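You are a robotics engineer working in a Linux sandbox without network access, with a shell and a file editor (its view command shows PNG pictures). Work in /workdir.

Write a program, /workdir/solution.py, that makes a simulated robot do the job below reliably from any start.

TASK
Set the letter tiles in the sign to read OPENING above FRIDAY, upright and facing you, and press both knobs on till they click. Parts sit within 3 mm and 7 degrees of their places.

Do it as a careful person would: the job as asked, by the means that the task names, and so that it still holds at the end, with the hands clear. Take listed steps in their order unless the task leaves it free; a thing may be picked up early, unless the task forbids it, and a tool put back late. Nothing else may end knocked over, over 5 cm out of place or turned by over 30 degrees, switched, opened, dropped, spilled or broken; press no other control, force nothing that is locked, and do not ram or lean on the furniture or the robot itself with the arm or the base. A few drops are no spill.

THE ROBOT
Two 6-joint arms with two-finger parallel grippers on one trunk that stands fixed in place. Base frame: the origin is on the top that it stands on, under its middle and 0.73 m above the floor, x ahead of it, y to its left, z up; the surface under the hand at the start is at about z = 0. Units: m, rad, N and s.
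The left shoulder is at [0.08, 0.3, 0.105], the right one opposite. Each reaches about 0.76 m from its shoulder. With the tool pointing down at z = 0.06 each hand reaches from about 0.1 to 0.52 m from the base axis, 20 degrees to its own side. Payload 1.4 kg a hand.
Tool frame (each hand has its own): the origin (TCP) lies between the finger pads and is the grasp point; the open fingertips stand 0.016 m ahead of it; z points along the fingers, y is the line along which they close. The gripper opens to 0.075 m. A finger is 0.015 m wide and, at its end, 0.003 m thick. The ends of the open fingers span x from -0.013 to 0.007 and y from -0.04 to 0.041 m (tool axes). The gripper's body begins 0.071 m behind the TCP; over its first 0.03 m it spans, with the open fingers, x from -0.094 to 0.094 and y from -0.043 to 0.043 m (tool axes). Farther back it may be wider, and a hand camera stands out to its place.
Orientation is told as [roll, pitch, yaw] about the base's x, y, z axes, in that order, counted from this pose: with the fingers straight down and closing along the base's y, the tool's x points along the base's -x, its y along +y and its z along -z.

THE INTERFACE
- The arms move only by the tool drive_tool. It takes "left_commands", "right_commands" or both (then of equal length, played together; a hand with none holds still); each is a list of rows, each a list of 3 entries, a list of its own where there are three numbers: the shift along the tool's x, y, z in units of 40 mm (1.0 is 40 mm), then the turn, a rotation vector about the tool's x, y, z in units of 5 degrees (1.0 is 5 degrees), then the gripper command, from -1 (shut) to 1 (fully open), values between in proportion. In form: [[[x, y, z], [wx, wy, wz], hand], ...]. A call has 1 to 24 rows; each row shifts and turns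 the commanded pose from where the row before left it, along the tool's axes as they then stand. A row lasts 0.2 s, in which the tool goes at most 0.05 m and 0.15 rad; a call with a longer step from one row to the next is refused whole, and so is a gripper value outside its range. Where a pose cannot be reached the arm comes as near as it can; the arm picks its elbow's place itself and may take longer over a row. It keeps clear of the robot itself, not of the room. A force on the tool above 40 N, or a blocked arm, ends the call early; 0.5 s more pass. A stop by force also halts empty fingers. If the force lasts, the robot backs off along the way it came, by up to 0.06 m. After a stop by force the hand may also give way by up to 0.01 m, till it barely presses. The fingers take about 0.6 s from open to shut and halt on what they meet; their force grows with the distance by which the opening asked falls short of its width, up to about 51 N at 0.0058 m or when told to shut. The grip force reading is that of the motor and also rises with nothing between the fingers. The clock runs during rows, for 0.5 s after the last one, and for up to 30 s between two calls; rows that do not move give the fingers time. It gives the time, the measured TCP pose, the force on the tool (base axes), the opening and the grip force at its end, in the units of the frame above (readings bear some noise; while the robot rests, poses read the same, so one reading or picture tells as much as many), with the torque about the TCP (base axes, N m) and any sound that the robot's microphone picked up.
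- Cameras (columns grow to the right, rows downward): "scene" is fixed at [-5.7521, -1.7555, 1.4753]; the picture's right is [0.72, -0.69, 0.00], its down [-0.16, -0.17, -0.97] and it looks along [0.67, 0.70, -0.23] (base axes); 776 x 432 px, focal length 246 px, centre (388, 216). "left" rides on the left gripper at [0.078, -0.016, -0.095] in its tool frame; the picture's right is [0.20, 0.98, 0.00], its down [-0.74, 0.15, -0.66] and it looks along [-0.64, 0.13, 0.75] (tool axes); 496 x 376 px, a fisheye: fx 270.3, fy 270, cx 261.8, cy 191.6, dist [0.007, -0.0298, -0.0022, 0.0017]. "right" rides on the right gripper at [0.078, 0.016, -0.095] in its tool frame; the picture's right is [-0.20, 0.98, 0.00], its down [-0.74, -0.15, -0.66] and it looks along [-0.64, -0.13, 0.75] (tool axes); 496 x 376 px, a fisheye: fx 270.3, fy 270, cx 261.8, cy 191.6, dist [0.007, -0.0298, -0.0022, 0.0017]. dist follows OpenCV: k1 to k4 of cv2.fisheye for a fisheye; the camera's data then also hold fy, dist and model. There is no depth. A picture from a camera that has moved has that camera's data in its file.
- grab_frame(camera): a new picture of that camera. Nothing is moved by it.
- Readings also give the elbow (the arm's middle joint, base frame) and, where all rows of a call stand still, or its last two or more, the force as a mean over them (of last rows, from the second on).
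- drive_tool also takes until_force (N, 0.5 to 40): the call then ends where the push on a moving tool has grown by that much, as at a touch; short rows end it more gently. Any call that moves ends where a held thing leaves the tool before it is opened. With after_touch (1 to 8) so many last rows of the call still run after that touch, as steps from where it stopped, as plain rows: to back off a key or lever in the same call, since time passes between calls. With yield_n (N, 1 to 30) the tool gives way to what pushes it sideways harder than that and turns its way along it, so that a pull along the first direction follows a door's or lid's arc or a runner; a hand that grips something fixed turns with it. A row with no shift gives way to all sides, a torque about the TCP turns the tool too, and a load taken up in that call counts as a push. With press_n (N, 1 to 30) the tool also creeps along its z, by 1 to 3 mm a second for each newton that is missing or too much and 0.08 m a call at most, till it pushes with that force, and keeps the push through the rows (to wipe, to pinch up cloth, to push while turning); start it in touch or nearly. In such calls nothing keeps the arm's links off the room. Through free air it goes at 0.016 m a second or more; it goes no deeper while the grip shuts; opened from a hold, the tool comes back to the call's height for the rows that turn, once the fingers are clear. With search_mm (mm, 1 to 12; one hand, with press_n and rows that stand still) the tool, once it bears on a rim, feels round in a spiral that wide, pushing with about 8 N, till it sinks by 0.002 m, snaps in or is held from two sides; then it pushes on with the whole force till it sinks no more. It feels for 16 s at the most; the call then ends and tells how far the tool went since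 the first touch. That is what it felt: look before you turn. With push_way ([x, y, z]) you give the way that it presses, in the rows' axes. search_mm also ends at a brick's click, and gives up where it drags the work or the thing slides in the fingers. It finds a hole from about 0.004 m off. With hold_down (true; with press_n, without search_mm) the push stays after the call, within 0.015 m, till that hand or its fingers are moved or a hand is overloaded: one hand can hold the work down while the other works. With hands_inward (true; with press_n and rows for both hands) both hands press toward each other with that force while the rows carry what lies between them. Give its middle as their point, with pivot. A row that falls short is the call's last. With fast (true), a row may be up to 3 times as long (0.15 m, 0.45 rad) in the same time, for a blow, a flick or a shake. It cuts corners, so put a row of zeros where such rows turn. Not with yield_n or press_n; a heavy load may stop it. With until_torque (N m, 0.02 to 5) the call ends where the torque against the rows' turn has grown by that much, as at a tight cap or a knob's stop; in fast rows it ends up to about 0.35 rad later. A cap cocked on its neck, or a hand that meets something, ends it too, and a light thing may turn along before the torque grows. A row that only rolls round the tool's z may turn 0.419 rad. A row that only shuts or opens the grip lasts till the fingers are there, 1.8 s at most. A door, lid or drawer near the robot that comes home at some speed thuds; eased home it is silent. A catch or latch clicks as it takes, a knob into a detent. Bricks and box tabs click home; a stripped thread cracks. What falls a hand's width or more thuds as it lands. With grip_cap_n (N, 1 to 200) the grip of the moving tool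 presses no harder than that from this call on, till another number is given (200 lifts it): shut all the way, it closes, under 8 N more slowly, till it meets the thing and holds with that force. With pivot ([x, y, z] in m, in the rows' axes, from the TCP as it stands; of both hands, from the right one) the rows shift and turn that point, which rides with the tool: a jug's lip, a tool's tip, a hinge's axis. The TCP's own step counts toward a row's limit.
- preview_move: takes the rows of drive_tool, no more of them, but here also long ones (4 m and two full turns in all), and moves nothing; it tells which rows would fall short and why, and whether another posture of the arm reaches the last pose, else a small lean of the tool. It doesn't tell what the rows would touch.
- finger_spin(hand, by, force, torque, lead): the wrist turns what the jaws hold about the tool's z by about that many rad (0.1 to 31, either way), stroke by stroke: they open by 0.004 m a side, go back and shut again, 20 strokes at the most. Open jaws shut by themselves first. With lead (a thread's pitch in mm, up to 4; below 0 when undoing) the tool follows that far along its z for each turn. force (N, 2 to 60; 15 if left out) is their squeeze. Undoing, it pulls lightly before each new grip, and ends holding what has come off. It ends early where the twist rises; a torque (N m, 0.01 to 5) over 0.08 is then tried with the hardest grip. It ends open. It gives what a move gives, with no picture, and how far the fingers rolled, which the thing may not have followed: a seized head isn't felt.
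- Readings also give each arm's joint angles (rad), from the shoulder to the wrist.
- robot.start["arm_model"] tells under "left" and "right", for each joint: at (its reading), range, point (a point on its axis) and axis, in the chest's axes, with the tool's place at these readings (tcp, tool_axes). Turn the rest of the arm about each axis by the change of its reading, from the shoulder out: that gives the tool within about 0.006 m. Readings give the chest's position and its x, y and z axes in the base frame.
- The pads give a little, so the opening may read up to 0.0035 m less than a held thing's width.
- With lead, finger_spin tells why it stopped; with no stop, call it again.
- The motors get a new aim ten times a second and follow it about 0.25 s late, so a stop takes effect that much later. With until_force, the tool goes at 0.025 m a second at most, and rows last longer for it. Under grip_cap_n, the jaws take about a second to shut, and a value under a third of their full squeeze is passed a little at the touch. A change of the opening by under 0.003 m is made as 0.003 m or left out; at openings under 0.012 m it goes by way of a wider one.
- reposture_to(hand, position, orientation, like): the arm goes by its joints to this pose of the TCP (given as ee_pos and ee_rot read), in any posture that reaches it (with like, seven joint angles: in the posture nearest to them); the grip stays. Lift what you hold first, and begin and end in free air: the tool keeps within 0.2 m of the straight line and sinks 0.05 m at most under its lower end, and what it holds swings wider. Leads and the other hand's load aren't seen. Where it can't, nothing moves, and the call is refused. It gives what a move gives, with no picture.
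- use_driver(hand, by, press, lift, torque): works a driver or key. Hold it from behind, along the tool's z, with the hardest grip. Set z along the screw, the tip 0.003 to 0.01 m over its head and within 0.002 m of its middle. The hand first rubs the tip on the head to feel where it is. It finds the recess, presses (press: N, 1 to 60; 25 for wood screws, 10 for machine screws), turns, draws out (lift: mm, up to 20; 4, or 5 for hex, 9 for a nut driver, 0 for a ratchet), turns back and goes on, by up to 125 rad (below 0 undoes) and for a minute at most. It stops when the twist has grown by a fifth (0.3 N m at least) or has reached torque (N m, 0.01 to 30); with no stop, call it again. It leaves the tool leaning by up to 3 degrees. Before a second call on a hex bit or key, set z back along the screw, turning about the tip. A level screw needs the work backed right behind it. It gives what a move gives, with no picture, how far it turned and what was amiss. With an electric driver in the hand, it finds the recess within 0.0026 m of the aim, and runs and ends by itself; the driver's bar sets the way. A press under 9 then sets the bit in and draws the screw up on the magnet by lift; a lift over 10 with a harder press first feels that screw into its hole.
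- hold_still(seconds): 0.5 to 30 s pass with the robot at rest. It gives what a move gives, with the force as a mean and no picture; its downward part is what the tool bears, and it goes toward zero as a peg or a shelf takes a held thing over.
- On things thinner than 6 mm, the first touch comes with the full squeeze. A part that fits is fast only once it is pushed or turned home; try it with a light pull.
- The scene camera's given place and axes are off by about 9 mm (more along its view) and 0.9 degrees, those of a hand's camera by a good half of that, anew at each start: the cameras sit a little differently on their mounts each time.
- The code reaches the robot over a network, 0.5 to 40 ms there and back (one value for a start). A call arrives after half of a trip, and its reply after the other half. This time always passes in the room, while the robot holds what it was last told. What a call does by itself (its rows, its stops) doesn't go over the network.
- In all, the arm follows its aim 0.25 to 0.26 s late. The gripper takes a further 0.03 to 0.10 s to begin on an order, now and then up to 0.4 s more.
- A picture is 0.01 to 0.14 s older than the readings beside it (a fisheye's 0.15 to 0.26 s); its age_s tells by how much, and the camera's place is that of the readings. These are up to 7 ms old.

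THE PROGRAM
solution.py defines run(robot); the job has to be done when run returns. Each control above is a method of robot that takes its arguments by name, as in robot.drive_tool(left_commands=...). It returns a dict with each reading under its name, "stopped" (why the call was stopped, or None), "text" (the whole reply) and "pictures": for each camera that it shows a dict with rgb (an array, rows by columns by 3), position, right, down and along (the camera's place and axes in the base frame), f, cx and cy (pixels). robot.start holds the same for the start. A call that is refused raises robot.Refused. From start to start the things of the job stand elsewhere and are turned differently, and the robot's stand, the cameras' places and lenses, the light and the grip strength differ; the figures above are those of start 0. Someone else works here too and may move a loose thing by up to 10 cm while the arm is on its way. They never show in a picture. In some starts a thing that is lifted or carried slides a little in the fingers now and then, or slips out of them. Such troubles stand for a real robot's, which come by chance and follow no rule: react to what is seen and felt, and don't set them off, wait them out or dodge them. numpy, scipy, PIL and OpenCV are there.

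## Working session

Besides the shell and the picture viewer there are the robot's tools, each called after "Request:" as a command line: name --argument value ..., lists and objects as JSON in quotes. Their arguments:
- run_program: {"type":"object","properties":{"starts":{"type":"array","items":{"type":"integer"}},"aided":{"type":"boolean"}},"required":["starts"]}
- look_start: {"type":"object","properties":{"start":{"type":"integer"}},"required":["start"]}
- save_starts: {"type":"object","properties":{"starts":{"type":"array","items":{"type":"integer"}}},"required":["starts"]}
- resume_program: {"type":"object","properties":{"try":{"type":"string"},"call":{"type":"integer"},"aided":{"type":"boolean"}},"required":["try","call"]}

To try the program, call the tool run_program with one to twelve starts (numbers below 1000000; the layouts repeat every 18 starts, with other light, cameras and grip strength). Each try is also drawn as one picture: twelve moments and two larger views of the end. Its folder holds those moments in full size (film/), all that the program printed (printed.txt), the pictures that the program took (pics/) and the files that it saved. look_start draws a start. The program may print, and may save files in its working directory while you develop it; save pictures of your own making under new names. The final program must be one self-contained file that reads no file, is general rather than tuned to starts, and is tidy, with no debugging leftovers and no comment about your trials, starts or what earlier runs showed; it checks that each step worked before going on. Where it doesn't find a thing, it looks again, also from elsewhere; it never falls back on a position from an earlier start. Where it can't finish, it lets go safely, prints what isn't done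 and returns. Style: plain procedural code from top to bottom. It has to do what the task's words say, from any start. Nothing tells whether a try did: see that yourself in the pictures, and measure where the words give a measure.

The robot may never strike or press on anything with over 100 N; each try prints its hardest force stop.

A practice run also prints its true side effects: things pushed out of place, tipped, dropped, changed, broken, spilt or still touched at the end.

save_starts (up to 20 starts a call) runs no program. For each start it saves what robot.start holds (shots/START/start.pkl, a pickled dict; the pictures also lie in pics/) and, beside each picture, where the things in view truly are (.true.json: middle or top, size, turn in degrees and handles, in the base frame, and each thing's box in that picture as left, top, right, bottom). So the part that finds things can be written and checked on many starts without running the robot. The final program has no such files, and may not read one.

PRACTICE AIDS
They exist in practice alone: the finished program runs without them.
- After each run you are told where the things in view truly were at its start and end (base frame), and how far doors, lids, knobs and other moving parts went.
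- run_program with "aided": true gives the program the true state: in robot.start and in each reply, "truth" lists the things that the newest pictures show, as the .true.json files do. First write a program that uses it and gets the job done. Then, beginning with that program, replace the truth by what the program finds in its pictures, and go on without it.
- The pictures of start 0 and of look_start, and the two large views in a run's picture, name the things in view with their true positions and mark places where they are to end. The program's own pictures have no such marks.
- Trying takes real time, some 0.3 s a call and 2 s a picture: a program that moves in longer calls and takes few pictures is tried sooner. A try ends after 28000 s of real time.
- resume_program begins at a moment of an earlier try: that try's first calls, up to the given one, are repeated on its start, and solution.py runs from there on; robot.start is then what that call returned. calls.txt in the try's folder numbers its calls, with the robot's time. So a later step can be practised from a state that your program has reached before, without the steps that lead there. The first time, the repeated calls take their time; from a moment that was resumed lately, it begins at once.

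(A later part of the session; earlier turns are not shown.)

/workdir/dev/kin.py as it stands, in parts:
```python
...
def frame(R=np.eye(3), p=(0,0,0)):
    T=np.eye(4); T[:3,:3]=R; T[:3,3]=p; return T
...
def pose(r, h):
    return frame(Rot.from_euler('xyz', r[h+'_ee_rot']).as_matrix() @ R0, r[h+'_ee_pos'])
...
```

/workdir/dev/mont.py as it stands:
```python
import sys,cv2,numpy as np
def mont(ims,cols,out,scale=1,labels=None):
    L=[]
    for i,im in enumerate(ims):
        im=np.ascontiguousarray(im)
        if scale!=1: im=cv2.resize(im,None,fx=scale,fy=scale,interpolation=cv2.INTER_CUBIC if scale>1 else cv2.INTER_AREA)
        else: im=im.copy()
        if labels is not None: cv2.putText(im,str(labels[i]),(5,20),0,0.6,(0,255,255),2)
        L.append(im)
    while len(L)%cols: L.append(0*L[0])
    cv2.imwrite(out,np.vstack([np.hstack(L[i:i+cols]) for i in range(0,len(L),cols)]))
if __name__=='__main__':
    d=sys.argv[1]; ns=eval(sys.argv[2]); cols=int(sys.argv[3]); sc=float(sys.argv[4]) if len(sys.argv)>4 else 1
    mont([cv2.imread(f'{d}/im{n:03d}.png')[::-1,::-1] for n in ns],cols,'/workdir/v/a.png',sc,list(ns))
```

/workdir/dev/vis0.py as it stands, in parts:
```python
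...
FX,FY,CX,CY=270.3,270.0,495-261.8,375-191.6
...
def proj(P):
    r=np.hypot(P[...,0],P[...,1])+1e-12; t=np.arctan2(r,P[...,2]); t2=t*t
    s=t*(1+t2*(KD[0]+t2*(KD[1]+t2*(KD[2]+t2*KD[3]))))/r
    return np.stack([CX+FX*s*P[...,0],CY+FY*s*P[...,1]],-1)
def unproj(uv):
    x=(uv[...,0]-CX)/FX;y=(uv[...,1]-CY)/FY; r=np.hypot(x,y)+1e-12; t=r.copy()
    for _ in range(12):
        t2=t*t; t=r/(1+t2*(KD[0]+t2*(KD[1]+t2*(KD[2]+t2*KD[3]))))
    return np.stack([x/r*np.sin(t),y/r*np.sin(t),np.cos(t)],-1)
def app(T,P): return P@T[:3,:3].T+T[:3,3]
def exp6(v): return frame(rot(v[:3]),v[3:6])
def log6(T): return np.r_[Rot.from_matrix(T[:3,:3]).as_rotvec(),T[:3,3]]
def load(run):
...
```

View /workdir/v/a.png

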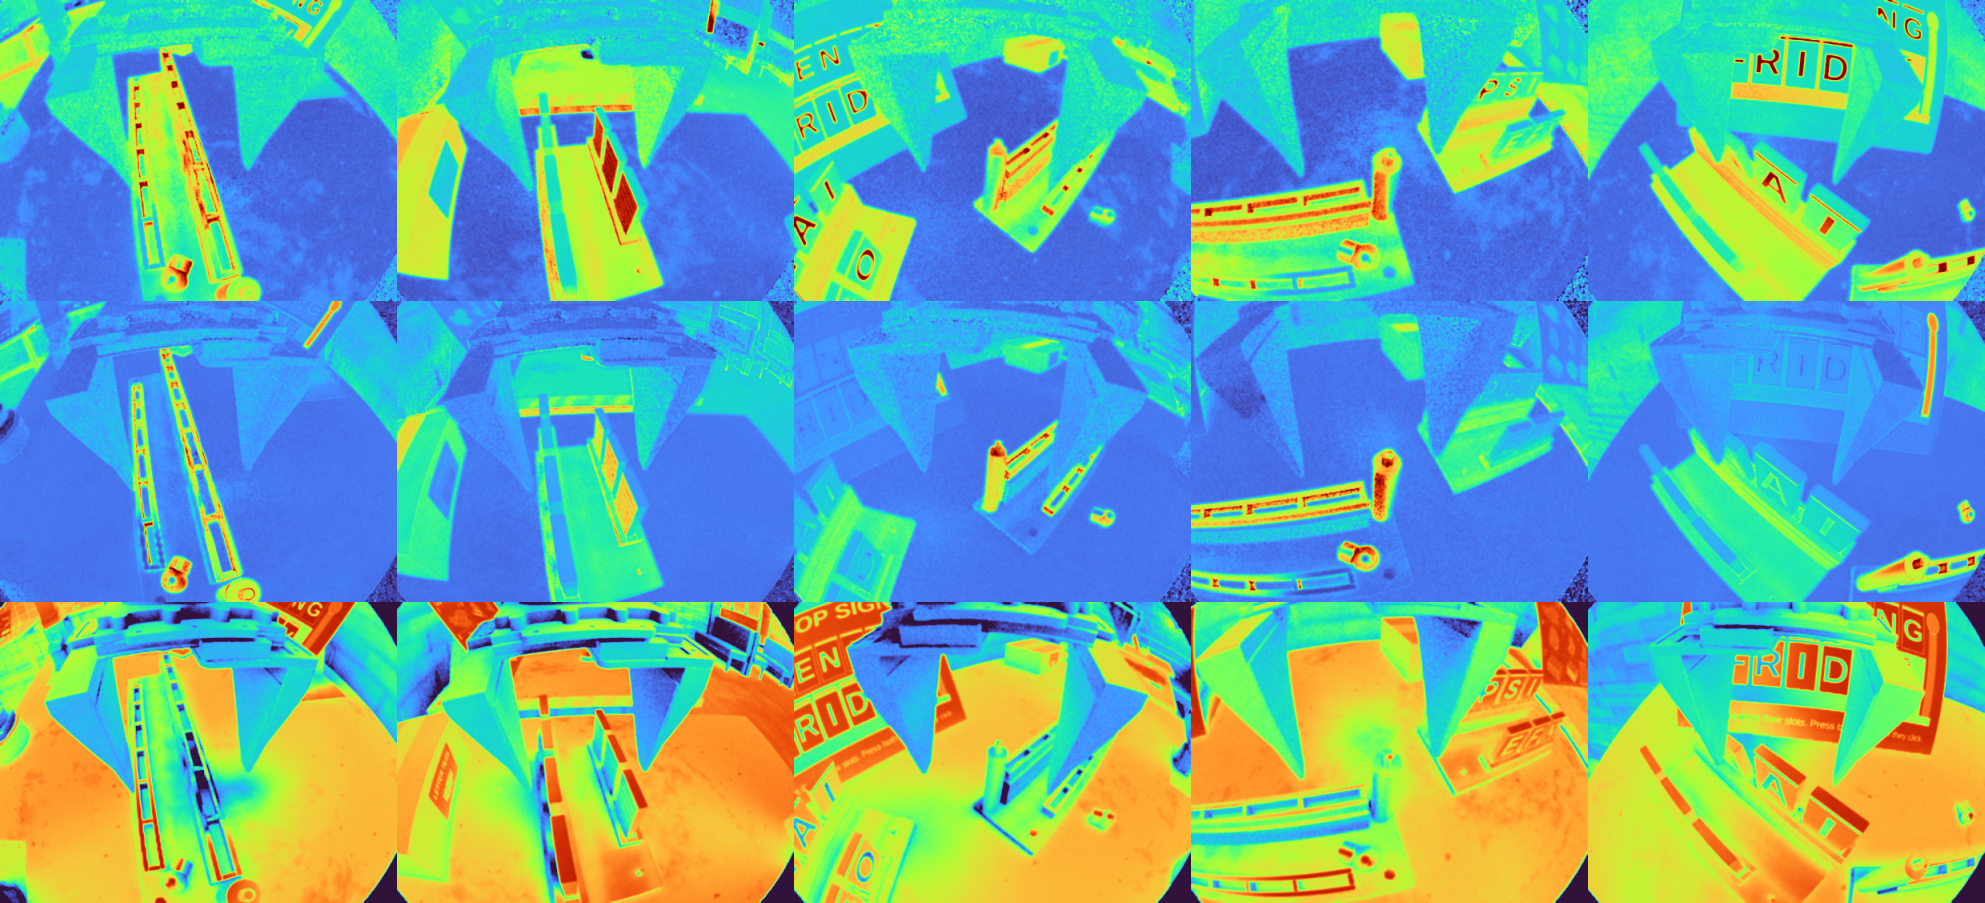

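```bash
cd /workdir/dev && cat > eng.py <<'EOF'
from vis0 import *
from scipy.spatial import ConvexHull
from types import SimpleNamespace as NS
TABLE,DARK,BASE,BRASS,WOOD,CREAM,BROWN=range(7)
# material, mean (a,b,l), spread
LOOKS=[(TABLE,(0,0,-0.2),(0.045,0.07,0.5)),(DARK,(0.17,0.07,-1.1),(0.07,0.12,0.4)),(BASE,(0.36,0.05,-0.8),(0.13,0.12,0.5)),
 (BRASS,(0.35,0.85,-0.3),(0.16,0.25,0.7)),(WOOD,(0.42,0.4,-0.1),(0.07,0.1,0.4)),(CREAM,(0.19,0.15,0.3),(0.05,0.08,0.35)),(BROWN,(0.75,0.6,-0.9),(0.12,0.25,0.5))]
def analyse(bgr):
    rgb=bgr[...,::-1].astype(np.float32)
    f=np.log(cv2.GaussianBlur(rgb,(0,0),0.6)+6)
    F=np.dstack([f[...,0]-f[...,1],f[...,1]-f[...,2],f[...,1]])
    S=cv2.GaussianBlur(F,(0,0),2)[::4,::4].reshape(-1,3); S=S[S[:,2]>3.7]
    low=np.percentile(S[:,0],3)
    F-=np.median(S[S[:,0]<low+0.05],0)
    return NS(rgb=rgb,F=F,P=classify(F),root=np.sqrt(rgb+4))
def classify(F):
    P=np.zeros(F.shape[:-1]+(7,),np.float32)
    for m,mu,sd in LOOKS:
        d=(F-np.float32(mu))/np.float32(sd)
        P[...,m]+=(1+np.einsum('...k,...k',d,d)/6)**-4.5/np.float32(np.prod(sd))
    return P/P.sum(-1,keepdims=True)
def solid(points,material):
    V=np.array(points,float); H=ConvexHull(V); E=[];N=[]
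    for i,(tri,near) in enumerate(zip(H.simplices,H.neighbors)):
        for k,j in enumerate(near):
            if j>i and H.equations[i,:3]@H.equations[j,:3]<0.9995:
                E.append(np.delete(tri,k)); N.append(H.equations[[i,j],:3])
    c=(V.min(0)+V.max(0))/2
    return NS(V=V,E=np.array(E),N=np.array(N),planes=np.unique(H.equations.round(7),axis=0),material=material,centre=c,radius=np.linalg.norm(V-c,axis=1).max())
def box(x,y,z,m): return solid([(a,b,c) for a in x for b in y for c in z],m)
def turned(x,y,rings,m,n=20):
    return solid([(x+r*np.cos(a),y+r*np.sin(a),z) for r,z in rings for a in np.arange(n)*2*np.pi/n],m)
def cast(rays,things):
    depth=np.full(len(rays),np.inf); mat=np.full(len(rays),-1); who=np.full(len(rays),-1)
    for k,(solids,M) in enumerate(things):
        o=-M[:3,:3].T@M[:3,3]; D=rays@M[:3,:3]
        for s in solids:
            v=s.centre-o; gap=v@v-s.radius**2
            i=np.flatnonzero(D@v>np.sqrt(gap)) if gap>0 else np.arange(len(D))
            if not len(i): continue
            num=-(s.planes[:,:3]@o+s.planes[:,3]); den=s.planes[:,:3]@D[i].T
            front=num<0
            if not front.any(): continue
            near=(num[front,None]/np.minimum(den[front],-1e-9)).max(0)
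            far=(num[~front,None]/np.maximum(den[~front],1e-9)).min(0)
            hit=(near<far)&(near<depth[i]); i=i[hit]
            depth[i]=near[hit]; mat[i]=s.material; who[i]=k
    return depth,mat,who
def sample(img,uv):
    u=uv.astype(np.float32)
    return cv2.remap(img,u[...,0],u[...,1],cv2.INTER_LINEAR,borderMode=cv2.BORDER_REPLICATE)
def inview(uv,pad=4):
    return (uv[...,0]>pad)&(uv[...,0]<495-pad)&(uv[...,1]>pad)&(uv[...,1]<375-pad)&(np.hypot(uv[...,0]-CX,uv[...,1]-CY)<262)
def outline(solids,M,others,spacing=3.):
    o=-M[:3,:3].T@M[:3,3]; A=[];B=[];sil=[];ids=[]
    for k,s in enumerate(solids):
        a,b=s.V[s.E[:,0]],s.V[s.E[:,1]]
        facing=np.einsum('ejk,ek->ej',s.N,o-a)>0
        rim=facing[:,0]!=facing[:,1]
        keep=rim|(facing[:,0]&(np.einsum('ek,ek->e',s.N[:,0],s.N[:,1])<0.6))
        A.append(a[keep]);B.append(b[keep]);sil.append(rim[keep]);ids.append(np.c_[np.full(keep.sum(),k),s.E[keep]])
    A,B,sil,ids=map(np.concatenate,(A,B,sil,ids))
    n=np.ceil(np.linalg.norm(B-A,axis=1)*FX/np.linalg.norm((A+B)/2-o,axis=1)/spacing).astype(int).clip(1,150)
    e=np.repeat(np.arange(len(n)),n); t=(np.arange(len(e))-np.repeat(np.cumsum(n)-n,n)+0.5)/n[e]
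    X=A[e]+(B-A)[e]*t[:,None]; Q=app(M,X); uv=proj(Q)
    along=(B-A)[e]/np.linalg.norm(B-A,axis=1)[e,None]
    d=proj(app(M,X+1e-4*along))-uv; ln=np.linalg.norm(d,axis=1)
    nrm=np.c_[-d[:,1],d[:,0]]/(ln[:,None]+1e-12); dist=np.linalg.norm(Q,axis=1)
    ok=np.flatnonzero(inview(uv)&(Q[:,2]>0.3*dist)&(ln*dist>0.2*1e-4*FX))
    X,uv,nrm,dist,e,t=X[ok],uv[ok],nrm[ok],dist[ok],e[ok],t[ok]
    depth,mat,who=(v.reshape(3,-1) for v in cast(unproj(np.concatenate([uv-1.2*nrm,uv,uv+1.2*nrm])),[(solids,M)]+others))
    ok=(depth[1]>dist-0.0007)&(who==0).any(0)&~((who>0)&(depth<dist-0.004)).any(0)
    mat[mat<0]=TABLE
    return NS(X=X[ok],n=nrm[ok],a=mat[0,ok],b=mat[2,ok],sil=sil[e[ok]],ids=ids[e[ok]],t=t[ok])
def contrast(pic,E,uv,steps):
    L=uv[:,None]+E.n[:,None]*steps[None,:,None]
    Pv=np.concatenate([sample(pic.P[...,:4],L),sample(pic.P[...,4:],L)],-1); k=np.arange(len(uv))
    return (Pv[k,:,E.b]-Pv[k,:,E.a])*inview(L,0),L
def match(pic,E,uv,reach):
    from scipy.ndimage import correlate1d
    step=max(0.5,reach/5); steps=np.arange(-round(2.5*reach/step)-6,round(2.5*reach/step)+7)*step
    c,L=contrast(pic,E,uv,steps)
    w=max(1.5,reach/2)/step; k=np.arange(-6,7); ker=k*np.exp(-k*k/(2*w*w)); ker/=ker[k>0].sum()
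    score=correlate1d(c,ker,axis=1).clip(0,None)/2
    if reach<=1.5:
        g=np.linalg.norm(correlate1d(sample(pic.root,L),[-.5,-1,-1,0,1,1,.5],axis=1),axis=2)/5
        score=g/(g+1.)*np.where((E.a==E.b)[:,None],0.3,0.3+score)
    score=score[:,6:-6]; steps=steps[6:-6]
    i=np.argmax(score*np.exp(-steps**2/(2*(1.5*reach)**2)),1).clip(1,len(steps)-2); k=np.arange(len(uv))
    for _ in range(2): i=(i+np.where(score[k,i+1]>score[k,i],1,np.where(score[k,i-1]>score[k,i],-1,0))).clip(1,len(steps)-2)
    l,m,r=score[k,i-1],score[k,i],score[k,i+1]
    peak=(m>=l)&(m>=r)
    return steps[i]+step*((r-l)/(2*(2*m-l-r)+1e-6)).clip(-.5,.5),m*peak
def fit(pic,solids,M0,pivot,sigma,others=(),reach=(12,8,5,3,2,1.5,1),moving=(),xi=None):
    back=inv(pivot)@M0; xi=np.zeros(6) if xi is None else xi; sigma=np.array(sigma,float)
    prior=np.diag(1/sigma**2) if sigma.ndim==1 else np.linalg.inv(sigma)
    place=lambda v: pivot@exp6(v)@back
    for r in reach:
        M=place(xi); G=M@inv(M0)
        E=outline(solids,M,list(others)+[(s,G@T) for s,T in moving])
        if len(E.X)<12: return None
        for _ in range(2):
            uv=proj(app(place(xi),E.X)); s,w=match(pic,E,uv,r); goal=uv+E.n*s[:,None]
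            J=np.stack([((proj(app(place(xi+1e-5*d),E.X))-uv)*E.n).sum(1)/1e-5 for d in np.eye(6)],1); dx=np.zeros(6)
            for _ in range(4):
                res=s-J@dx; W=w**2/(1+(res/(0.7*r))**2)**2/(r*r*2)
                H=J.T@(J*W[:,None]); dx=np.linalg.solve(H+prior,J.T@(W*s)-prior@xi)
            xi=xi+dx
    M=place(xi); uv=proj(app(M,E.X)); c,_=contrast(pic,E,uv,np.array([-2.,2.])); edge=E.a!=E.b
    return NS(M=M,xi=xi,H=H,E=E,goal=goal,w=w,res=s-J@dx,good=float(np.mean((c[edge,1]-c[edge,0])>0.5)) if edge.any() else 0.,count=int(edge.sum()))
def draw(im,things,scale=2,others=(),gamma=0.7):
    im=cv2.resize((255*(im/255.)**gamma).astype(np.uint8),None,fx=scale,fy=scale,interpolation=cv2.INTER_CUBIC)
    for k,(s,M) in enumerate(things):
        E=outline(s,M,[t for j,t in enumerate(things) if j!=k]+list(others))
        for p,e in zip(proj(app(M,E.X)),E.a!=E.b):
            cv2.circle(im,tuple(np.round(((p+0.5)*scale-0.5)*4).astype(int)),3,(0,255,0) if e else (255,0,255),-1,cv2.LINE_AA,2)
    return im
EOF
cat > models.py <<'EOF'
from eng import *
SG=dict(D=.094,L=.40,xb=.031,xf=-.027,w=.018,wi=.0105,end=.002,hr=.054,hw=.016,yp=.188,hp=.102,hg=.012,rw=.022,rl=.347,pitch=.049,dv=.004,rp=.009,rg=.0035,hb=.012,xp=.031)
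def rail(x,ys,z,pitch,w,wi,hw,dv,end,m):
    a,b=min(ys)-pitch/2,max(ys)+pitch/2
    S=[box((x+k*wi/2,x+k*w/2),(a-end,b+end),(z,z+hw),m) for k in(-1,1)]
    cuts=np.arange(len(ys)+1)*pitch+a
    return S+[box((x-wi/2,x+wi/2),(y-(end if i==0 else dv/2),y+(end if i==len(ys) else dv/2)),(z,z+hw),m) for i,y in enumerate(cuts)]
def sign(p=SG):
    p=NS(**p)
    S=[box((-p.D/2,p.D/2),(-p.L/2,p.L/2),(0,p.hb),BASE),box((p.xb-p.rw/2,p.xb+p.rw/2),(-p.rl/2,p.rl/2),(p.hb,p.hr),BASE)]
    S+=rail(p.xb,(np.arange(7)-3)*p.pitch,p.hr,p.pitch,p.w,p.wi,p.hw,p.dv,p.end,BRASS)+rail(p.xf,(np.arange(6)-2.5)*p.pitch,p.hb,p.pitch,p.w,p.wi,p.hw,p.dv,p.end,BRASS)
    for k in(-1,1): S+=[turned(p.xp,k*p.yp,[(p.rp,p.hb),(p.rp,p.hp)],BRASS),turned(p.xp,k*p.yp,[(p.rg,p.hp),(p.rg,p.hp+p.hg-0.002),(p.rg*0.6,p.hp+p.hg)],BRASS,12)]
    return S
HD=dict(D=.11,L=.22,xb=.036,xf=-.034,w=.019,wi=.0115,end=.002,hr=.040,hw=.012,rw=.024,rl=.22,pitch=.054,dv=.006,hb=.012)
def holder(side,p=HD):
    p=NS(**p)
    S=[box((-p.D/2,p.D/2),(-p.L/2,p.L/2),(0,p.hb),WOOD),box((p.xb-p.rw/2,p.xb+p.rw/2),(-p.rl/2,p.rl/2),(p.hb,p.hr),WOOD)]
    return S+rail(p.xb,(np.arange(4)-1.5)*p.pitch,p.hr,p.pitch,p.w,p.wi,p.hw,p.dv,p.end,WOOD)+rail(p.xf,side*(np.arange(3)-.5)*p.pitch,p.hb,p.pitch,p.w,p.wi,p.hw,p.dv,p.end,WOOD)
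def tile(T=np.eye(4)):
    return [solid(app(T,s.V),s.material) for s in (box((-.0045,.004),(-.022,.022),(0,.066),CREAM),box((.004,.0045),(-.0215,.0215),(0.0005,.0655),BROWN))]
def holder_slots(side): return [(0.036,y*0.054,0.04) for y in (1.5,.5,-.5,-1.5)]+[(-0.034,side*y*0.054,0.012) for y in (-.5,.5,1.5)]
def full_holder(side,p=HD): return holder(side,p)+sum([tile(frame(p=s)) for s in holder_slots(side)],[])
def knob(): return [turned(0,0,[(.0095,0),(.0095,.0125)],BRASS,16),turned(0,0,[(.012*np.cos(a),.024+.012*np.sin(a)) for a in np.radians(np.arange(-80,81,20))],BRASS,16)]
def hand(opening):
    S=[solid([(x,k*(opening/2+y),z) for x,y,z in[(-.007,0,.016),(.002,0,.016),(-.007,.004,.016),(.002,.004,.016),(.012,0,-.05),(-.04,0,-.05),(.012,.035,-.05),(-.04,.035,-.05),(.012,0,-.08),(-.06,0,-.08),(.012,.035,-.08),(-.06,.035,-.08)]],DARK) for k in(-1,1)]
    return S+[box((-.1,0.0),(-.06,.06),(-.12,-.066),DARK)]
MOUNT={h:frame(Rot.from_matrix(np.array([[-s*.2025,.739,-.643],[-.9792,-s*.153,s*.133],[0,.656,.754]])).as_matrix(),[.078,-s*.016,-.095]) for h,s in SIDE.items()}
EOF
cat > t1.py <<'EOF'
from models import *
from mont import mont
import time
P=load('006_start22'); S=sign(); out=[]
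TS=frame(rz(0.004),[0.309,-0.107,0])
for n in (2,4,5,9,12,13,46,48,50):
    d=P[n]; h=d['h']; X=MOUNT[h]@frame(p=[0.004,0,-0.007] if h=='right' else [0,0,0]); C=pose(d['r'],h)@X
    t=time.time(); pic=analyse(d['im']); t1=time.time()
    others=[(hand(0.075),inv(X))]
    f=fit(pic,S,inv(C)@TS,inv(X)@frame(p=[-.044,0,-.166]),[.05]*3+[.008]*3,others,reach=(16,12,8,5,3,2,1.5,1))
    print(n,t1-t,time.time()-t1,np.degrees(f.xi[:3]),f.xi[3:],f.good,f.count)
    out.append(draw(d['im'],[(S,f.M)]+others,1.33))
mont(out,3,'../v/a.png')
EOF
python3 t1.py
```

```text
2 0.03812456130981445 0.1482257843017578 [-1.9674 -2.8249 -0.7763] [ 0.014   0.0055 -0.0057] 0.9208770257387988 1049
4 0.03233194351196289 0.09867382049560547 [-0.3099 -1.0318 -1.6498] [ 0.0069 -0.0027 -0.0004] 0.6675392670157068 764
5 0.0254976749420166 0.10901188850402832 [-0.6319 -2.137  -0.7808] [ 0.0043  0.0006 -0.0038] 0.8216216216216217 740
9 0.023604393005371094 0.12597107887268066 [ 2.6234 -0.9464 -1.4081] [ 0.0025  0.0003 -0.0001] 0.8093869731800766 1044
12 0.023920774459838867 0.12143921852111816 [ 0.9553 -1.9199 -0.8833] [-0.004   0.0013 -0.0029] 0.7468354430379747 948
13 0.029626846313476562 0.12229180335998535 [ 1.7521 -3.0165 -0.9   ] [-0.0053  0.0038 -0.0032] 0.7592417061611374 1055
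46 0.02406597137451172 0.08987140655517578 [ 0.1655  0.7868 -2.3397] [ 0.009   0.0017 -0.0068] 0.8248945147679325 474
48 0.02680826187133789 0.13257098197937012 [1.3433 0.1846 0.4696] [ 0.0114 -0.0008 -0.0049] 0.6634799235181644 1046
50 0.027795076370239258 0.1052560806274414 [ 0.9049  0.5882 -2.6264] [-0.0002  0.0068 -0.0053] 0.8707592891760905 619
```

View /workdir/v/a.png

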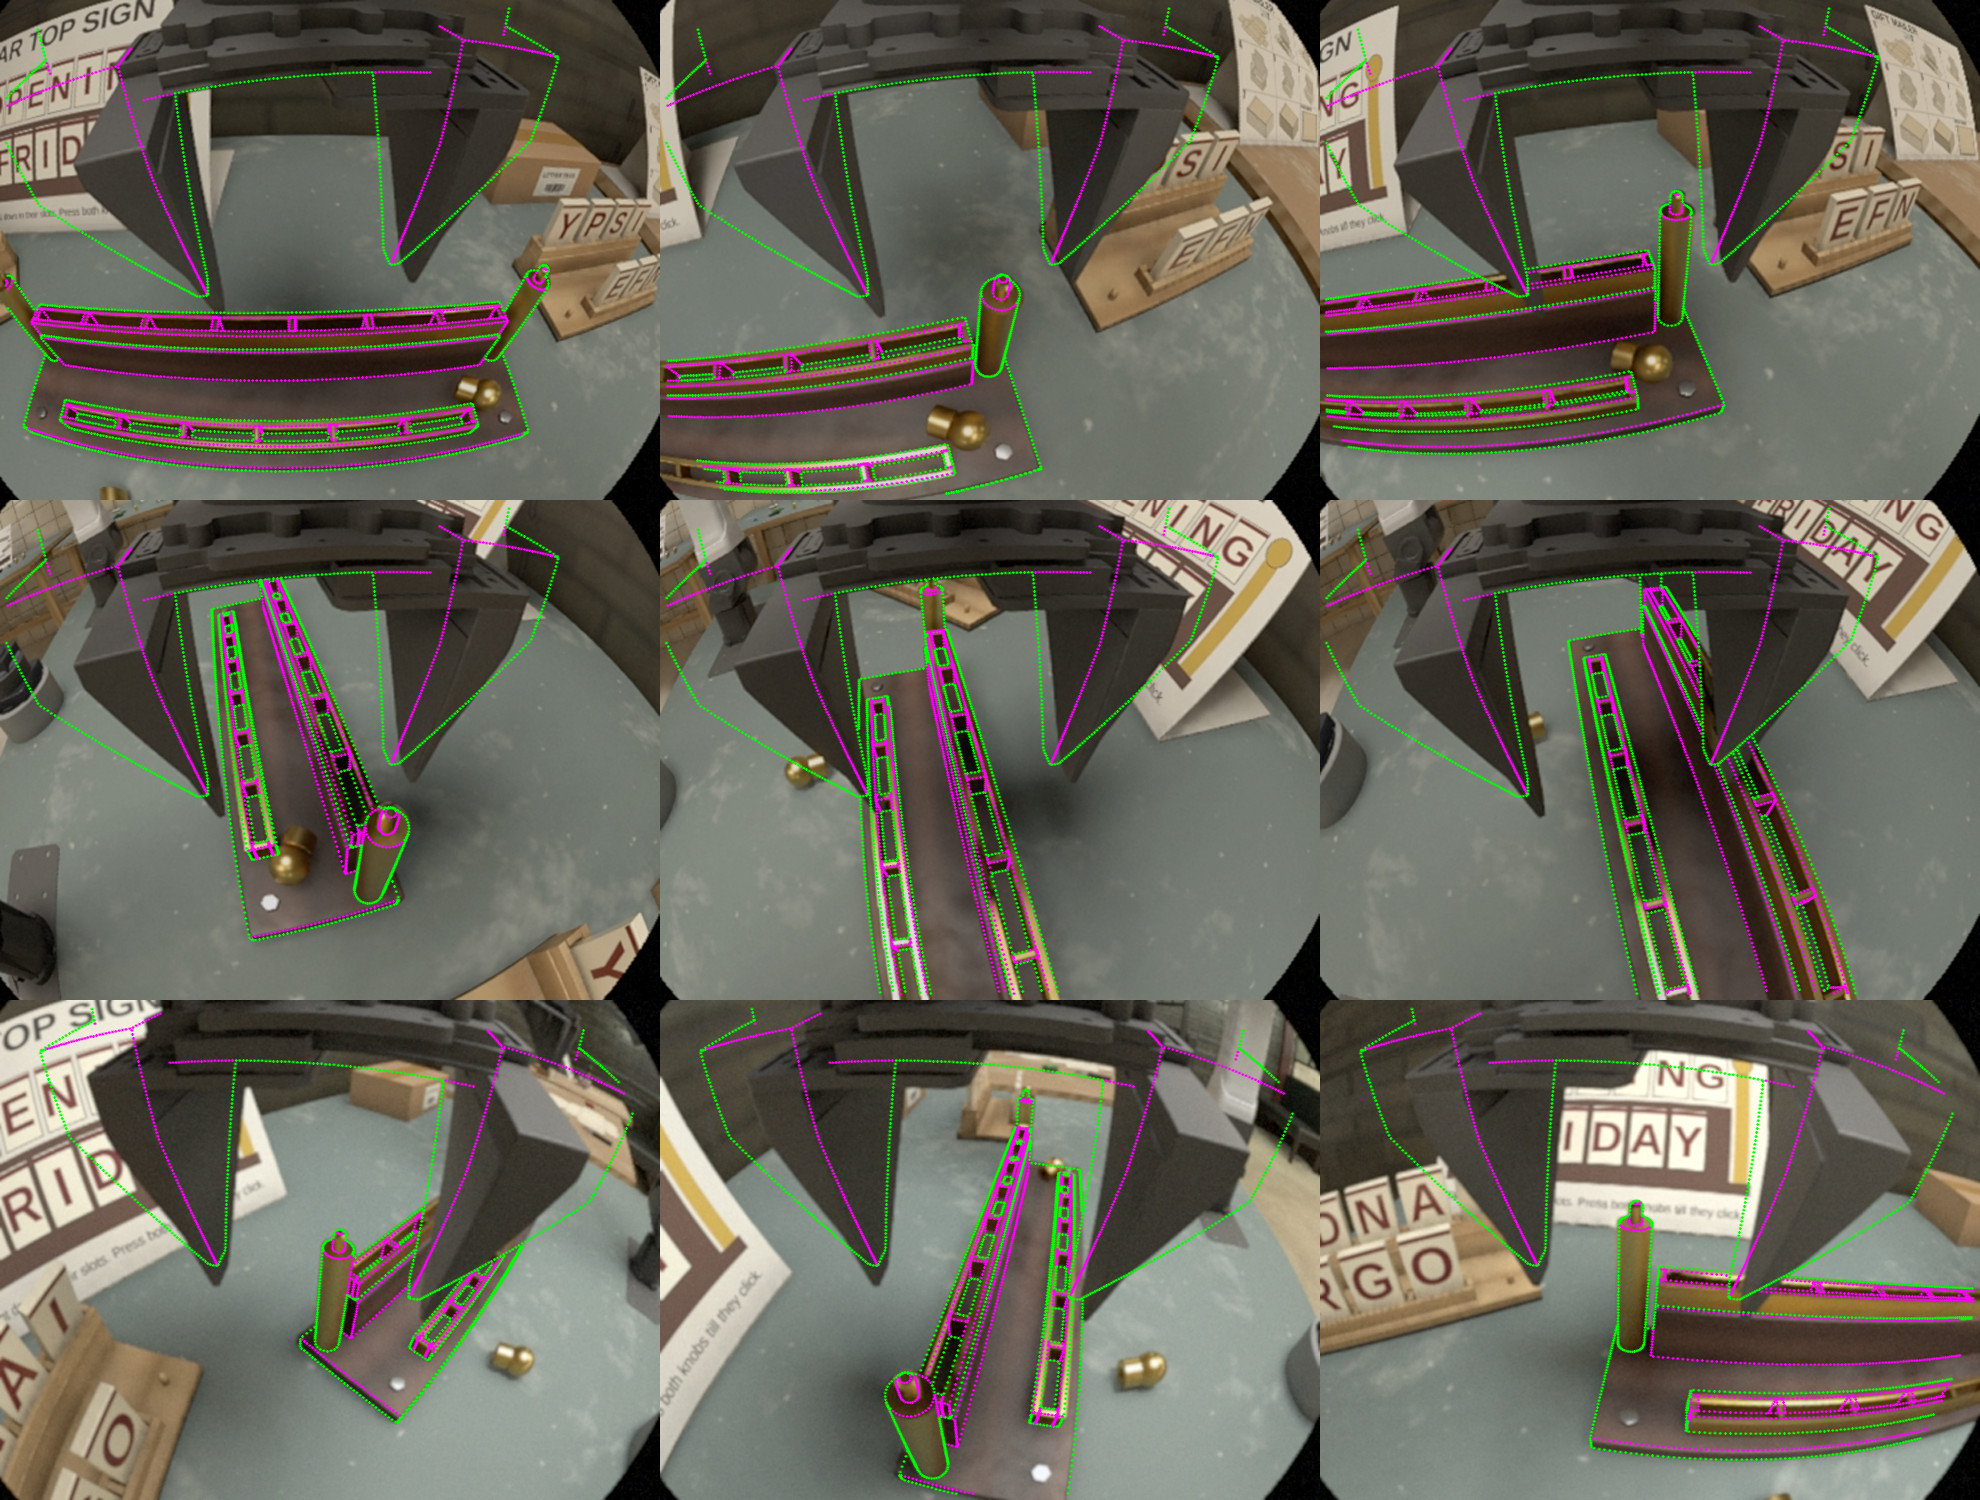

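```bash
cd /workdir/dev && cat > ba1.py <<'EOF'
from models import *
import models, pickle
runs={'006_start22':list(range(1,28))+[28]+list(range(42,52)),'005_start4':list(range(1,19))}
W={'sign':frame(rz(0.004),[0.309,-0.107,0]),'left':frame(rz(np.radians(36.)),[0.368,0.295,0]),'right':frame(rz(np.radians(4.9)),[0.4087,-0.487,0])}
off={('006_start22','right'):[0.004,0,-0.007],('005_start4','right'):[0,0,0.008]}
sg=dict(SG);hd=dict(HD); hd.pop('pitch');hd.pop('L');hd.pop('xb');hd.pop('xf');hd.pop('hb');hd.pop('hr')
def build(sg,hd): hd={**HD,**hd}; return {'sign':sign(sg),'left':full_holder(1,hd),'right':full_holder(-1,hd)}
views=[]
for run,ns in runs.items():
    P=load(run)
    for n in ns:
        d=P[n]; X=MOUNT[d['h']]@frame(p=off.get((run,d['h']),[0,0,0]))
        views.append(NS(run=run,n=n,d=d,X=X,C=pose(d['r'],d['h'])@X,pic=analyse(d['im'])))
def world(B): return [solid(app(W[k],s.V),s.material) for k in B for s in B[k]]
for it in range(5):
    B=build(sg,hd); S=world(B); keys=[(0,k) for k in sg]+[(1,k) for k in hd]
    V0=[s.V for s in S]; dV=[]
    for a,k in keys:
        p=[dict(sg),dict(hd)]; p[a][k]+=1e-4; B2=build(*p); dV.append([(app(W[o],s.V)-v)/1e-4 for (o,s),v in zip([(o,s) for o in B2 for s in B2[o]],V0)])
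    own=[o for o in B for s in B[o]]
    for o in W:
        for e in (2,3,4):
            G=W[o]@exp6(1e-5*np.eye(6)[e])@inv(W[o]); dV.append([(app(G,v)-v)/1e-5*(oo==o) for oo,v in zip(own,V0)])
    st=np.r_[0,np.cumsum([len(v) for v in V0])]; dV=np.array([np.concatenate(d) for d in dV]); N=len(dV)
    A=np.diag(1/np.r_[[0.003]*len(keys),[1,1,1],[.005,.0003,.0003]*2]**2); g=np.zeros(N); tot=[]
    for v in views:
        X=v.X; others=[(hand(0.075),inv(X)@frame(p=[0.006,0,0.004]))]
        f=fit(v.pic,S,inv(v.C),inv(X)@frame(p=[-.044,0,-.166]),[.05]*3+[.008]*3,others,reach=(16,12,8,5,3,2,1.5,1) if it==0 else (3,2,1.5,1))
        v.good=f.good if f else 0
        if f is None or f.good<0.45 or f.count<250: continue
        v.C=inv(f.M); v.f=f; E=f.E; uv=proj(app(f.M,E.X)); s=((f.goal-uv)*E.n).sum(1)
        Jx=np.stack([((proj(app(f.M,E.X+1e-6*d))-uv)*E.n).sum(1)/1e-6 for d in np.eye(3)],1)
        i0,i1=st[E.ids[:,0]]+E.ids[:,1],st[E.ids[:,0]]+E.ids[:,2]
        Jp=np.einsum('nk,pnk->np',Jx,dV[:,i0]*(1-E.t)[:,None]+dV[:,i1]*E.t[:,None])
        Jc=np.stack([((proj(app(exp6(1e-6*d)@f.M,E.X))-uv)*E.n).sum(1)/1e-6 for d in np.eye(6)],1)
        w=f.w**2/(1+(s/0.8)**2); Hcc=Jc.T@(Jc*w[:,None])+np.eye(6)*1e2; Hpc=Jp.T@(Jc*w[:,None])
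        A+=Jp.T@(Jp*w[:,None])-Hpc@np.linalg.solve(Hcc,Hpc.T); g+=Jp.T@(w*s)-Hpc@np.linalg.solve(Hcc,Jc.T@(w*s)); tot.append(np.sqrt(np.average(s*s,weights=w)))
    dx=np.linalg.solve(A,g)*1.3
    for (a,k),d in zip(keys,dx): (sg,hd)[a][k]+=d
    for j,o in enumerate(W): W[o]=W[o]@exp6(np.r_[0,0,dx[len(keys)+3*j:len(keys)+3*j+3],0])
    print(it,len(tot),np.mean(tot))
print({k:round(float(v)*1e3,2) for k,v in sg.items()},{k:round(float(v)*1e3,2) for k,v in hd.items()},[log6(W[o])[2:5] for o in W])
print([(v.n,round(v.good,2)) for v in views])
pickle.dump([(v.run,v.n,v.C,v.f.H,v.good) for v in views if v.good>0.45 and hasattr(v,'f')],open('cams.pkl','wb'))
EOF
time python3 ba1.py
```

```text
0 56 0.5236995499366625
1 56 0.45219505605317073
2 56 0.4225354838896836
3 56 0.4178967504460695
4 56 0.40246754143648394
{'D': 99.11, 'L': 409.68, 'xb': 30.61, 'xf': -29.72, 'w': 18.94, 'wi': 11.35, 'end': 1.96, 'hr': 54.04, 'hw': 15.3, 'yp': 192.45, 'hp': 103.91, 'hg': 12.09, 'rw': 25.75, 'rl': 355.58, 'pitch': 50.15, 'dv': 3.75, 'rp': 9.56, 'rg': 3.87, 'hb': 10.65, 'xp': 30.23} {'D': 108.58, 'w': 19.51, 'wi': 13.12, 'end': 2.92, 'hw': 10.35, 'rw': 26.57, 'rl': 219.31, 'dv': 11.16} [array([ 0.0019,  0.3115, -0.1005]), array([0.6241, 0.3679, 0.2955]), array([ 0.085 ,  0.4087, -0.4875])]
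[(1, 0.96), (2, 0.92), (3, 0.79), (4, 0.75), (5, 0.94), (6, 0.91), (7, 0.93), (8, 0.82), (9, 0.87), (10, 0.79), (11, 0.82), (12, 0.79), (13, 0.81), (14, 0.84), (15, 0.86), (16, 0.63), (17, 0.81), (18, 0.81), (19, 0.87), (20, 0.88), (21, 0.69), (22, 0.79), (23, 0.87), (24, 0.9), (25, 0.78), (26, 0.85), (27, 0.96), (28, 0.9), (42, 0.89), (43, 0.94), (44, 0.83), (45, 0.72), (46, 0.85), (47, 0.87), (48, 0.73), (49, 0.75), (50, 0.83), (51, 0.84), (1, 0.8), (2, 0.91), (3, 0.87), (4, 0.83), (5, 0.91), (6, 0.91), (7, 0.82), (8, 0.92), (9, 0.86), (10, 0.84), (11, 0.93), (12, 0.92), (13, 0.76), (14, 0.75), (15, 0.92), (16, 0.89), (17, 0.67), (18, 0.83)]
real	0m35.921s
user	1m1.134s
sys	0m0.627s
```

```bash
cd /workdir/dev && cat > err1.py <<'EOF'
from models import *
from scipy.optimize import least_squares
cams=pickle.load(open('cams.pkl','rb'))
np.set_printoptions(precision=2)
def jac(h,q,off):
    p=lambda q: app(fk(h,q),np.array(off)); return np.stack([(p(q+1e-5*e)-p(q))/1e-5 for e in np.eye(6)],1)
for run,h in (('006_start22','right'),('005_start4','right'),('006_start22','left')):
    P=load(run); D=[(P[n],C,H) for r,n,C,H,g in cams if r==run and P[n]['h']==h and g>0.7]
    Q=[ik(h,pose(d['r'],h)) for d,_,_ in D]; G=[-9.8*jac(h,q,[-0.04,0,-0.09])[2] for q in Q]
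    E=[ik(h,d['cmd'])-q for (d,_,_),q in zip(D,Q)]
    for mode in ('mount','off','off+flex','off+flex+lag','all'):
        def res(v,show=False):
            r=[v[:3]/0.01,v[3:6]/0.007,v[6:12]/0.03,v[12:18]/0.05,v[18:24]/1,v[24:27]/.01,v[27:30]/.003,v[30:33]/.03]; out=[]
            for (d,C,H),q,g,e in zip(D,Q,G,E):
                dq=(v[6:12] if 'off' in mode or mode=='all' else 0)+(v[12:18]*g if 'flex' in mode or mode=='all' else 0)+(v[18:24]*e if 'lag' in mode or mode=='all' else 0)
                T=fk(h,q+dq)
                if mode=='all': T=exp6(v[24:30])@T@exp6(np.r_[v[30:33],0,0,0])
                x=log6(inv(T@MOUNT[h]@exp6(v[:6]))@C); r.append(x/([.004]*3+[.001]*3)); out.append(np.r_[np.degrees(x[:3]),x[3:]*1e3])
            return np.array(out) if show else np.concatenate(r)
        s=least_squares(res,np.zeros(33),loss='soft_l1',x_scale='jac'); o=res(s.x,True); v=s.x
        print(run,h,len(D),mode,'rms',np.sqrt((o**2).mean(0)),'| mount',np.degrees(v[:3]),v[3:6]*1e3,'off',np.degrees(v[6:12]),'flex',v[12:18]*57.3,'lag',v[18:24], np.degrees(v[24:27]),v[27:30]*1e3,np.degrees(v[30:33]))
    # joint errors per view
    X=MOUNT[h]@exp6(v[:6])
    if h=='right' and '22' in run:
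      for (d,C,H),q,g,e in zip(D,Q,G,E): print(d['n'],np.degrees(ik(h,C@inv(X))-q),'q',np.degrees(q).round(0),'g',g,'lag',np.degrees(e).round(1))
EOF
time python3 err1.py
```

```text
006_start22 right 26 mount rms [0.88 1.31 1.62 7.92 4.57 5.24] | mount [-2.92  0.93  0.74] [ 1.8  -7.2  -8.51] off [0. 0. 0. 0. 0. 0.] flex [0. 0. 0. 0. 0. 0.] lag [0. 0. 0. 0. 0. 0.] [0. 0. 0.] [0. 0. 0.] [0. 0. 0.]
006_start22 right 26 off rms [0.7  0.74 0.63 7.52 3.32 5.82] | mount [-0.25 -0.12  0.03] [ -2.5   -9.29 -12.04] off [-1.38  2.32 -0.49  1.4   0.04 -0.16] flex [0. 0. 0. 0. 0. 0.] lag [0. 0. 0. 0. 0. 0.] [0. 0. 0.] [0. 0. 0.] [0. 0. 0.]
006_start22 right 26 off+flex rms [0.68 0.74 0.64 7.5  3.68 5.62] | mount [-0.31 -0.32  0.16] [ -3.03  -9.35 -11.87] off [-1.51  3.3  -2.96  1.28  0.19 -0.27] flex [-0.   -0.36  0.96  1.54  1.66  0.22] lag [0. 0. 0. 0. 0. 0.] [0. 0. 0.] [0. 0. 0.] [0. 0. 0.]
006_start22 right 26 off+flex+lag rms [0.35 0.5  0.42 6.88 3.04 5.64] | mount [-0.38 -0.26  0.19] [ -2.08  -7.98 -13.21] off [-1.15  2.89 -1.16  1.24  0.34  0.08] flex [-0.   -0.07  0.06  1.01  1.27  0.04] lag [-0.98  0.04  0.01 -0.56 -0.55 -0.93] [0. 0. 0.] [0. 0. 0.] [0. 0. 0.]
006_start22 right 26 all rms [0.29 0.43 0.3  1.58 0.81 1.  ] | mount [ 0.01 -0.01  0.05] [-3.19 -1.09 -3.88] off [-0.56 -0.66  0.34  3.2   0.14  0.75] flex [-0.    0.17  0.1   1.27  1.76  0.04] lag [-0.45 -0.07 -0.02 -0.43 -0.55 -0.77] [ 0.12 -0.49  0.7 ] [15.31 -1.71  1.82] [-0.11  0.06  0.57]
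1 [-2.02  2.84 -2.79  3.2  -0.73 -1.65] q [ 21. -11.  96.  80.  95.  19.] g [-0.    2.19  2.67  0.32 -0.05 -0.  ] lag [ 0.2 -0.8  0.7  0.2  0.5  1. ]
2 [-1.87  2.48 -3.39  4.21  0.39 -0.75] q [35.  7. 86. 79. 94. 24.] g [-0.    2.92  2.6   0.17 -0.04  0.  ] lag [ 0.4  0.3 -0.8 -0.5 -0.1  0.8]
3 [-0.85  3.28 -4.7   4.19  0.84  0.64] q [18. 12. 87. 80. 91. 18.] g [-0.    2.99  2.45 -0.01  0.    0.  ] lag [-0.1  0.6 -0.3  0.7 -0.7 -0.7]
4 [-0.35  3.78 -4.88  4.29  0.14  1.29] q [ 4. 11. 90. 80. 91.  5.] g [ 0.    2.91  2.43 -0.04 -0.    0.  ] lag [-0.4 -1.3  1.4 -0.1 -0.6 -1.2]
5 [-1.49  3.5  -3.27  4.3  -0.45 -0.42] q [ 12. -13. 114.  66.  93.  11.] g [-0.    2.19  2.77  0.3  -0.03 -0.  ] lag [ 0.5 -1.3  1.5 -1.5  0.7  1. ]
6 [-3.04  2.16 -2.15  3.32 -1.47 -3.04] q [ 43. -16. 120.  59. 106.  39.] g [-0.    2.16  2.88  0.41 -0.17  0.  ] lag [-0.  -0.6  0.7 -1.1  0.9  1. ]
7 [-1.09  3.23 -3.32  3.05  0.7   2.01] q [ 14. -11. 111.  70.  88. -14.] g [-0.    2.21  2.69  0.22  0.01  0.  ] lag [-0.3  0.9 -1.7  1.2 -0.9 -1.5]
8 [-1.56  2.62 -3.27  3.24  0.14  0.64] q [ 21.  -3. 103.  80.  89. -67.] g [ 0.    2.3   2.46 -0.01 -0.03 -0.  ] lag [ 0.5  0.6 -0.9  0.7  0.7 -1.2]
9 [-0.88  3.35 -4.29  4.52 -0.05  0.62] q [ 16.   1. 103.  77.  90. -74.] g [-0.    2.48  2.43 -0.04 -0.03 -0.  ] lag [-0.4  0.8 -1.1 -0.7  0.4 -0.8]
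10 [-1.92  3.21 -4.13  4.32 -0.16 -1.39] q [ 28.   6.  97.  77.  90. -63.] g [-0.    2.74  2.45 -0.02 -0.03 -0.  ] lag [-0.1  1.  -0.9 -0.1  0.3  0.9]
11 [-2.57  2.79 -3.25  3.58 -0.02 -1.63] q [ 33.  -1. 104.  77.  90. -57.] g [-0.    2.39  2.44 -0.03 -0.03 -0.  ] lag [ 0.2 -1.   1.  -0.6  0.5  0.6]
12 [-1.19  1.77 -3.32  3.68  1.29 -0.13] q [ 42.  19.  81.  79.  89. -49.] g [-0.    3.32  2.46 -0.   -0.02  0.  ] lag [ 0.2  1.1 -1.4  1.1  0.5  0.9]
13 [-2.24  1.97 -2.88  4.61  0.54 -1.36] q [ 48.  13.  94.  74.  90. -43.] g [-0.    3.    2.41 -0.06 -0.02 -0.  ] lag [ 0.2 -0.8  0.5 -0.9  0.5  0.8]
14 [-1.68  2.65 -4.13  6.01  0.63 -0.88] q [ 47.  21.  77.  67.  78. -42.] g [0.   3.74 2.79 0.33 0.13 0.  ] lag [-0.5  1.4 -1.7 -0.2 -1.1  0.4]
15 [-2.25  2.2  -3.    5.75 -0.04 -1.34] q [ 52.  16.  90.  60.  78. -37.] g [-0.    3.51  2.81  0.34  0.13 -0.  ] lag [ 0.1 -1.   0.7 -1.2  0.4  0.6]
17 [-2.37  2.57 -3.34  4.65 -0.4  -2.66] q [ 40.   9.  89.  74.  86. -20.] g [-0.    3.03  2.62  0.16  0.03 -0.  ] lag [ 0.2  0.5 -1.4 -0.7  0.3  1.1]
18 [-2.69  1.4  -2.23  5.13 -0.46 -2.34] q [60. 16. 94. 59. 89. -1.] g [ 0.    3.41  2.69  0.23  0.01 -0.  ] lag [ 0.2  0.7  0.6 -0.8  0.7  0.9]
19 [-2.19  1.24 -2.34  4.39  0.39 -2.25] q [59. 22. 94. 62. 90. 42.] g [-0.    3.39  2.43  0.01  0.03 -0.  ] lag [-0.4  0.7  0.4  0.5  0.4  1.2]
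20 [-2.77  0.96 -1.77  4.22  0.07 -0.61] q [ 68.  22.  94.  63.  90. -36.] g [-0.    3.4   2.42  0.01 -0.02  0.  ] lag [ 0.4  1.   0.1  0.5  0.4 -1.3]
22 [-2.77  1.64 -2.29  2.31  0.32 -1.33] q [51. -3. 97. 75. 92.  7.] g [-0.    2.54  2.68  0.25 -0.02  0.  ] lag [-0.2  0.8 -0.9  1.4 -0.6 -0.8]
23 [ 1.51  3.56 -4.4   4.57  0.47  3.38] q [-34.   8.  85.  76.  81. -37.] g [-0.    3.05  2.68  0.25  0.09 -0.  ] lag [ 0.   0.8 -1.4 -0.2 -0.7 -0.9]
24 [ 0.95  3.87 -5.13  5.23 -0.46  2.27] q [-30.  17.  81.  74.  84. -35.] g [-0.    3.36  2.62  0.16  0.06 -0.  ] lag [ 0.3  1.  -1.7 -0.1  0.5  0.6]
25 [ 1.37  3.83 -6.06  5.52 -0.44  1.4 ] q [-39.  26.  69.  84.  89.  45.] g [-0.    3.57  2.44 -0.01  0.03 -0.  ] lag [-0.2  1.2 -1.6  1.2  0.5  1.3]
26 [ 0.83  2.56 -4.87  4.94 -1.15  1.58] q [-26.  27.  67.  81.  98.  58.] g [ 0.    3.72  2.54  0.1  -0.07  0.  ] lag [-0.1  1.3 -2.   0.1  0.7  0.6]
27 [ 1.03  3.31 -4.57  4.85 -0.05  3.15] q [-27.  16.  81.  75.  93.  14.] g [-0.    3.34  2.63  0.18 -0.02  0.  ] lag [-0.5 -1.3  0.8 -0.9 -0.4 -1.4]
28 [-0.7   2.98 -3.11  3.37 -0.14  0.94] q [-1. -6. 88. 81. 90. -0.] g [-0.    2.42  2.7   0.41 -0.    0.  ] lag [ 1.  -0.7  0.8  0.6 -0.1  0. ]
005_start4 right 12 mount rms [0.57 0.77 0.97 7.08 3.48 2.55] | mount [-3.18  1.44 -0.44] [ 7.01  2.33 16.72] off [0. 0. 0. 0. 0. 0.] flex [0. 0. 0. 0. 0. 0.] lag [0. 0. 0. 0. 0. 0.] [0. 0. 0.] [0. 0. 0.] [0. 0. 0.]
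005_start4 right 12 off rms [0.61 0.79 0.38 7.02 2.77 1.85] | mount [ 0.34  0.25 -0.16] [-1.15 -6.06 29.77] off [-0.38 -1.48  2.08  3.16 -0.22  0.39] flex [0. 0. 0. 0. 0. 0.] lag [0. 0. 0. 0. 0. 0.] [0. 0. 0.] [0. 0. 0.] [0. 0. 0.]
005_start4 right 12 off+flex rms [0.5  0.79 0.43 7.2  2.36 1.83] | mount [ 0.44  0.12 -0.03] [-1.81 -6.22 33.37] off [-0.1  -2.27 -1.49  3.73  0.06  0.66] flex [0.   0.18 1.26 0.39 4.94 0.02] lag [0. 0. 0. 0. 0. 0.] [0. 0. 0.] [0. 0. 0.] [0. 0. 0.]
005_start4 right 12 off+flex+lag rms [0.27 0.27 0.24 6.89 2.25 1.84] | mount [ 0.26  0.05 -0.  ] [-1.08 -1.25 33.72] off [-0.25 -1.11 -4.72  4.55  0.01  0.34] flex [-0.    0.04  1.83  0.4   2.81  0.01] lag [-0.29 -0.06 -0.01 -0.23 -0.43 -0.45] [0. 0. 0.] [0. 0. 0.] [0. 0. 0.]
005_start4 right 12 all rms [0.3  0.25 0.15 0.89 1.05 0.69] | mount [ 0.02  0.14 -0.01] [ 5.07  8.66 19.49] off [-0.58  0.22 -0.02  4.06 -0.74  0.22] flex [-0.    0.09 -0.18  1.71  3.51  0.02] lag [-0.23 -0.2  -0.12 -0.32 -0.39 -0.39] [ 0.18 -0.44  0.65] [14.1  -2.14  0.63] [ 0.81 -0.72  0.42]
006_start22 left 10 mount rms [0.49 1.22 1.15 4.29 1.82 2.36] | mount [-0.51  0.19  1.23] [-7.28 -4.1   4.21] off [0. 0. 0. 0. 0. 0.] flex [0. 0. 0. 0. 0. 0.] lag [0. 0. 0. 0. 0. 0.] [0. 0. 0.] [0. 0. 0.] [0. 0. 0.]
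006_start22 left 10 off rms [0.51 1.31 0.94 3.97 1.54 2.08] | mount [ 0.02 -0.24  0.42] [-1.78 -8.97  1.16] off [-0.68  0.    1.58 -0.89 -0.49 -1.77] flex [0. 0. 0. 0. 0. 0.] lag [0. 0. 0. 0. 0. 0.] [0. 0. 0.] [0. 0. 0.] [0. 0. 0.]
006_start22 left 10 off+flex rms [0.48 1.28 0.98 3.76 1.4  1.96] | mount [ 0.13 -0.26  0.49] [ -0.69 -12.67  -0.85] off [-0.84 -1.18 -0.49 -1.67 -0.46 -1.89] flex [-0.    0.31  1.27 -1.58  2.76  0.15] lag [0. 0. 0. 0. 0. 0.] [0. 0. 0.] [0. 0. 0.] [0. 0. 0.]
006_start22 left 10 off+flex+lag rms [0.33 0.34 0.29 1.96 1.23 1.49] | mount [ 0.37 -0.33  0.56] [-1.21 -7.2   1.54] off [-0.67 -0.39 -0.32 -0.23 -0.29 -1.78] flex [-0.    0.28  0.43 -0.52  0.71  0.07] lag [-0.54 -0.07 -0.04 -0.45 -0.48 -1.44] [0. 0. 0.] [0. 0. 0.] [0. 0. 0.]
006_start22 left 10 all rms [0.31 0.32 0.31 1.87 0.97 1.12] | mount [ 0.11 -0.04  0.1 ] [-3.22 -6.49  2.3 ] off [-0.91 -1.09 -0.03  0.19 -0.56 -1.02] flex [-0.    0.32  0.48 -1.23  1.11  0.08] lag [-0.44 -0.08 -0.1  -0.54 -0.53 -1.42] [ 0.1  -0.19 -0.36] [ 2.52 -0.67 -0.63] [-0.69 -0.22  0.77]
real	0m9.033s
user	0m9.146s
sys	0m0.060s
```

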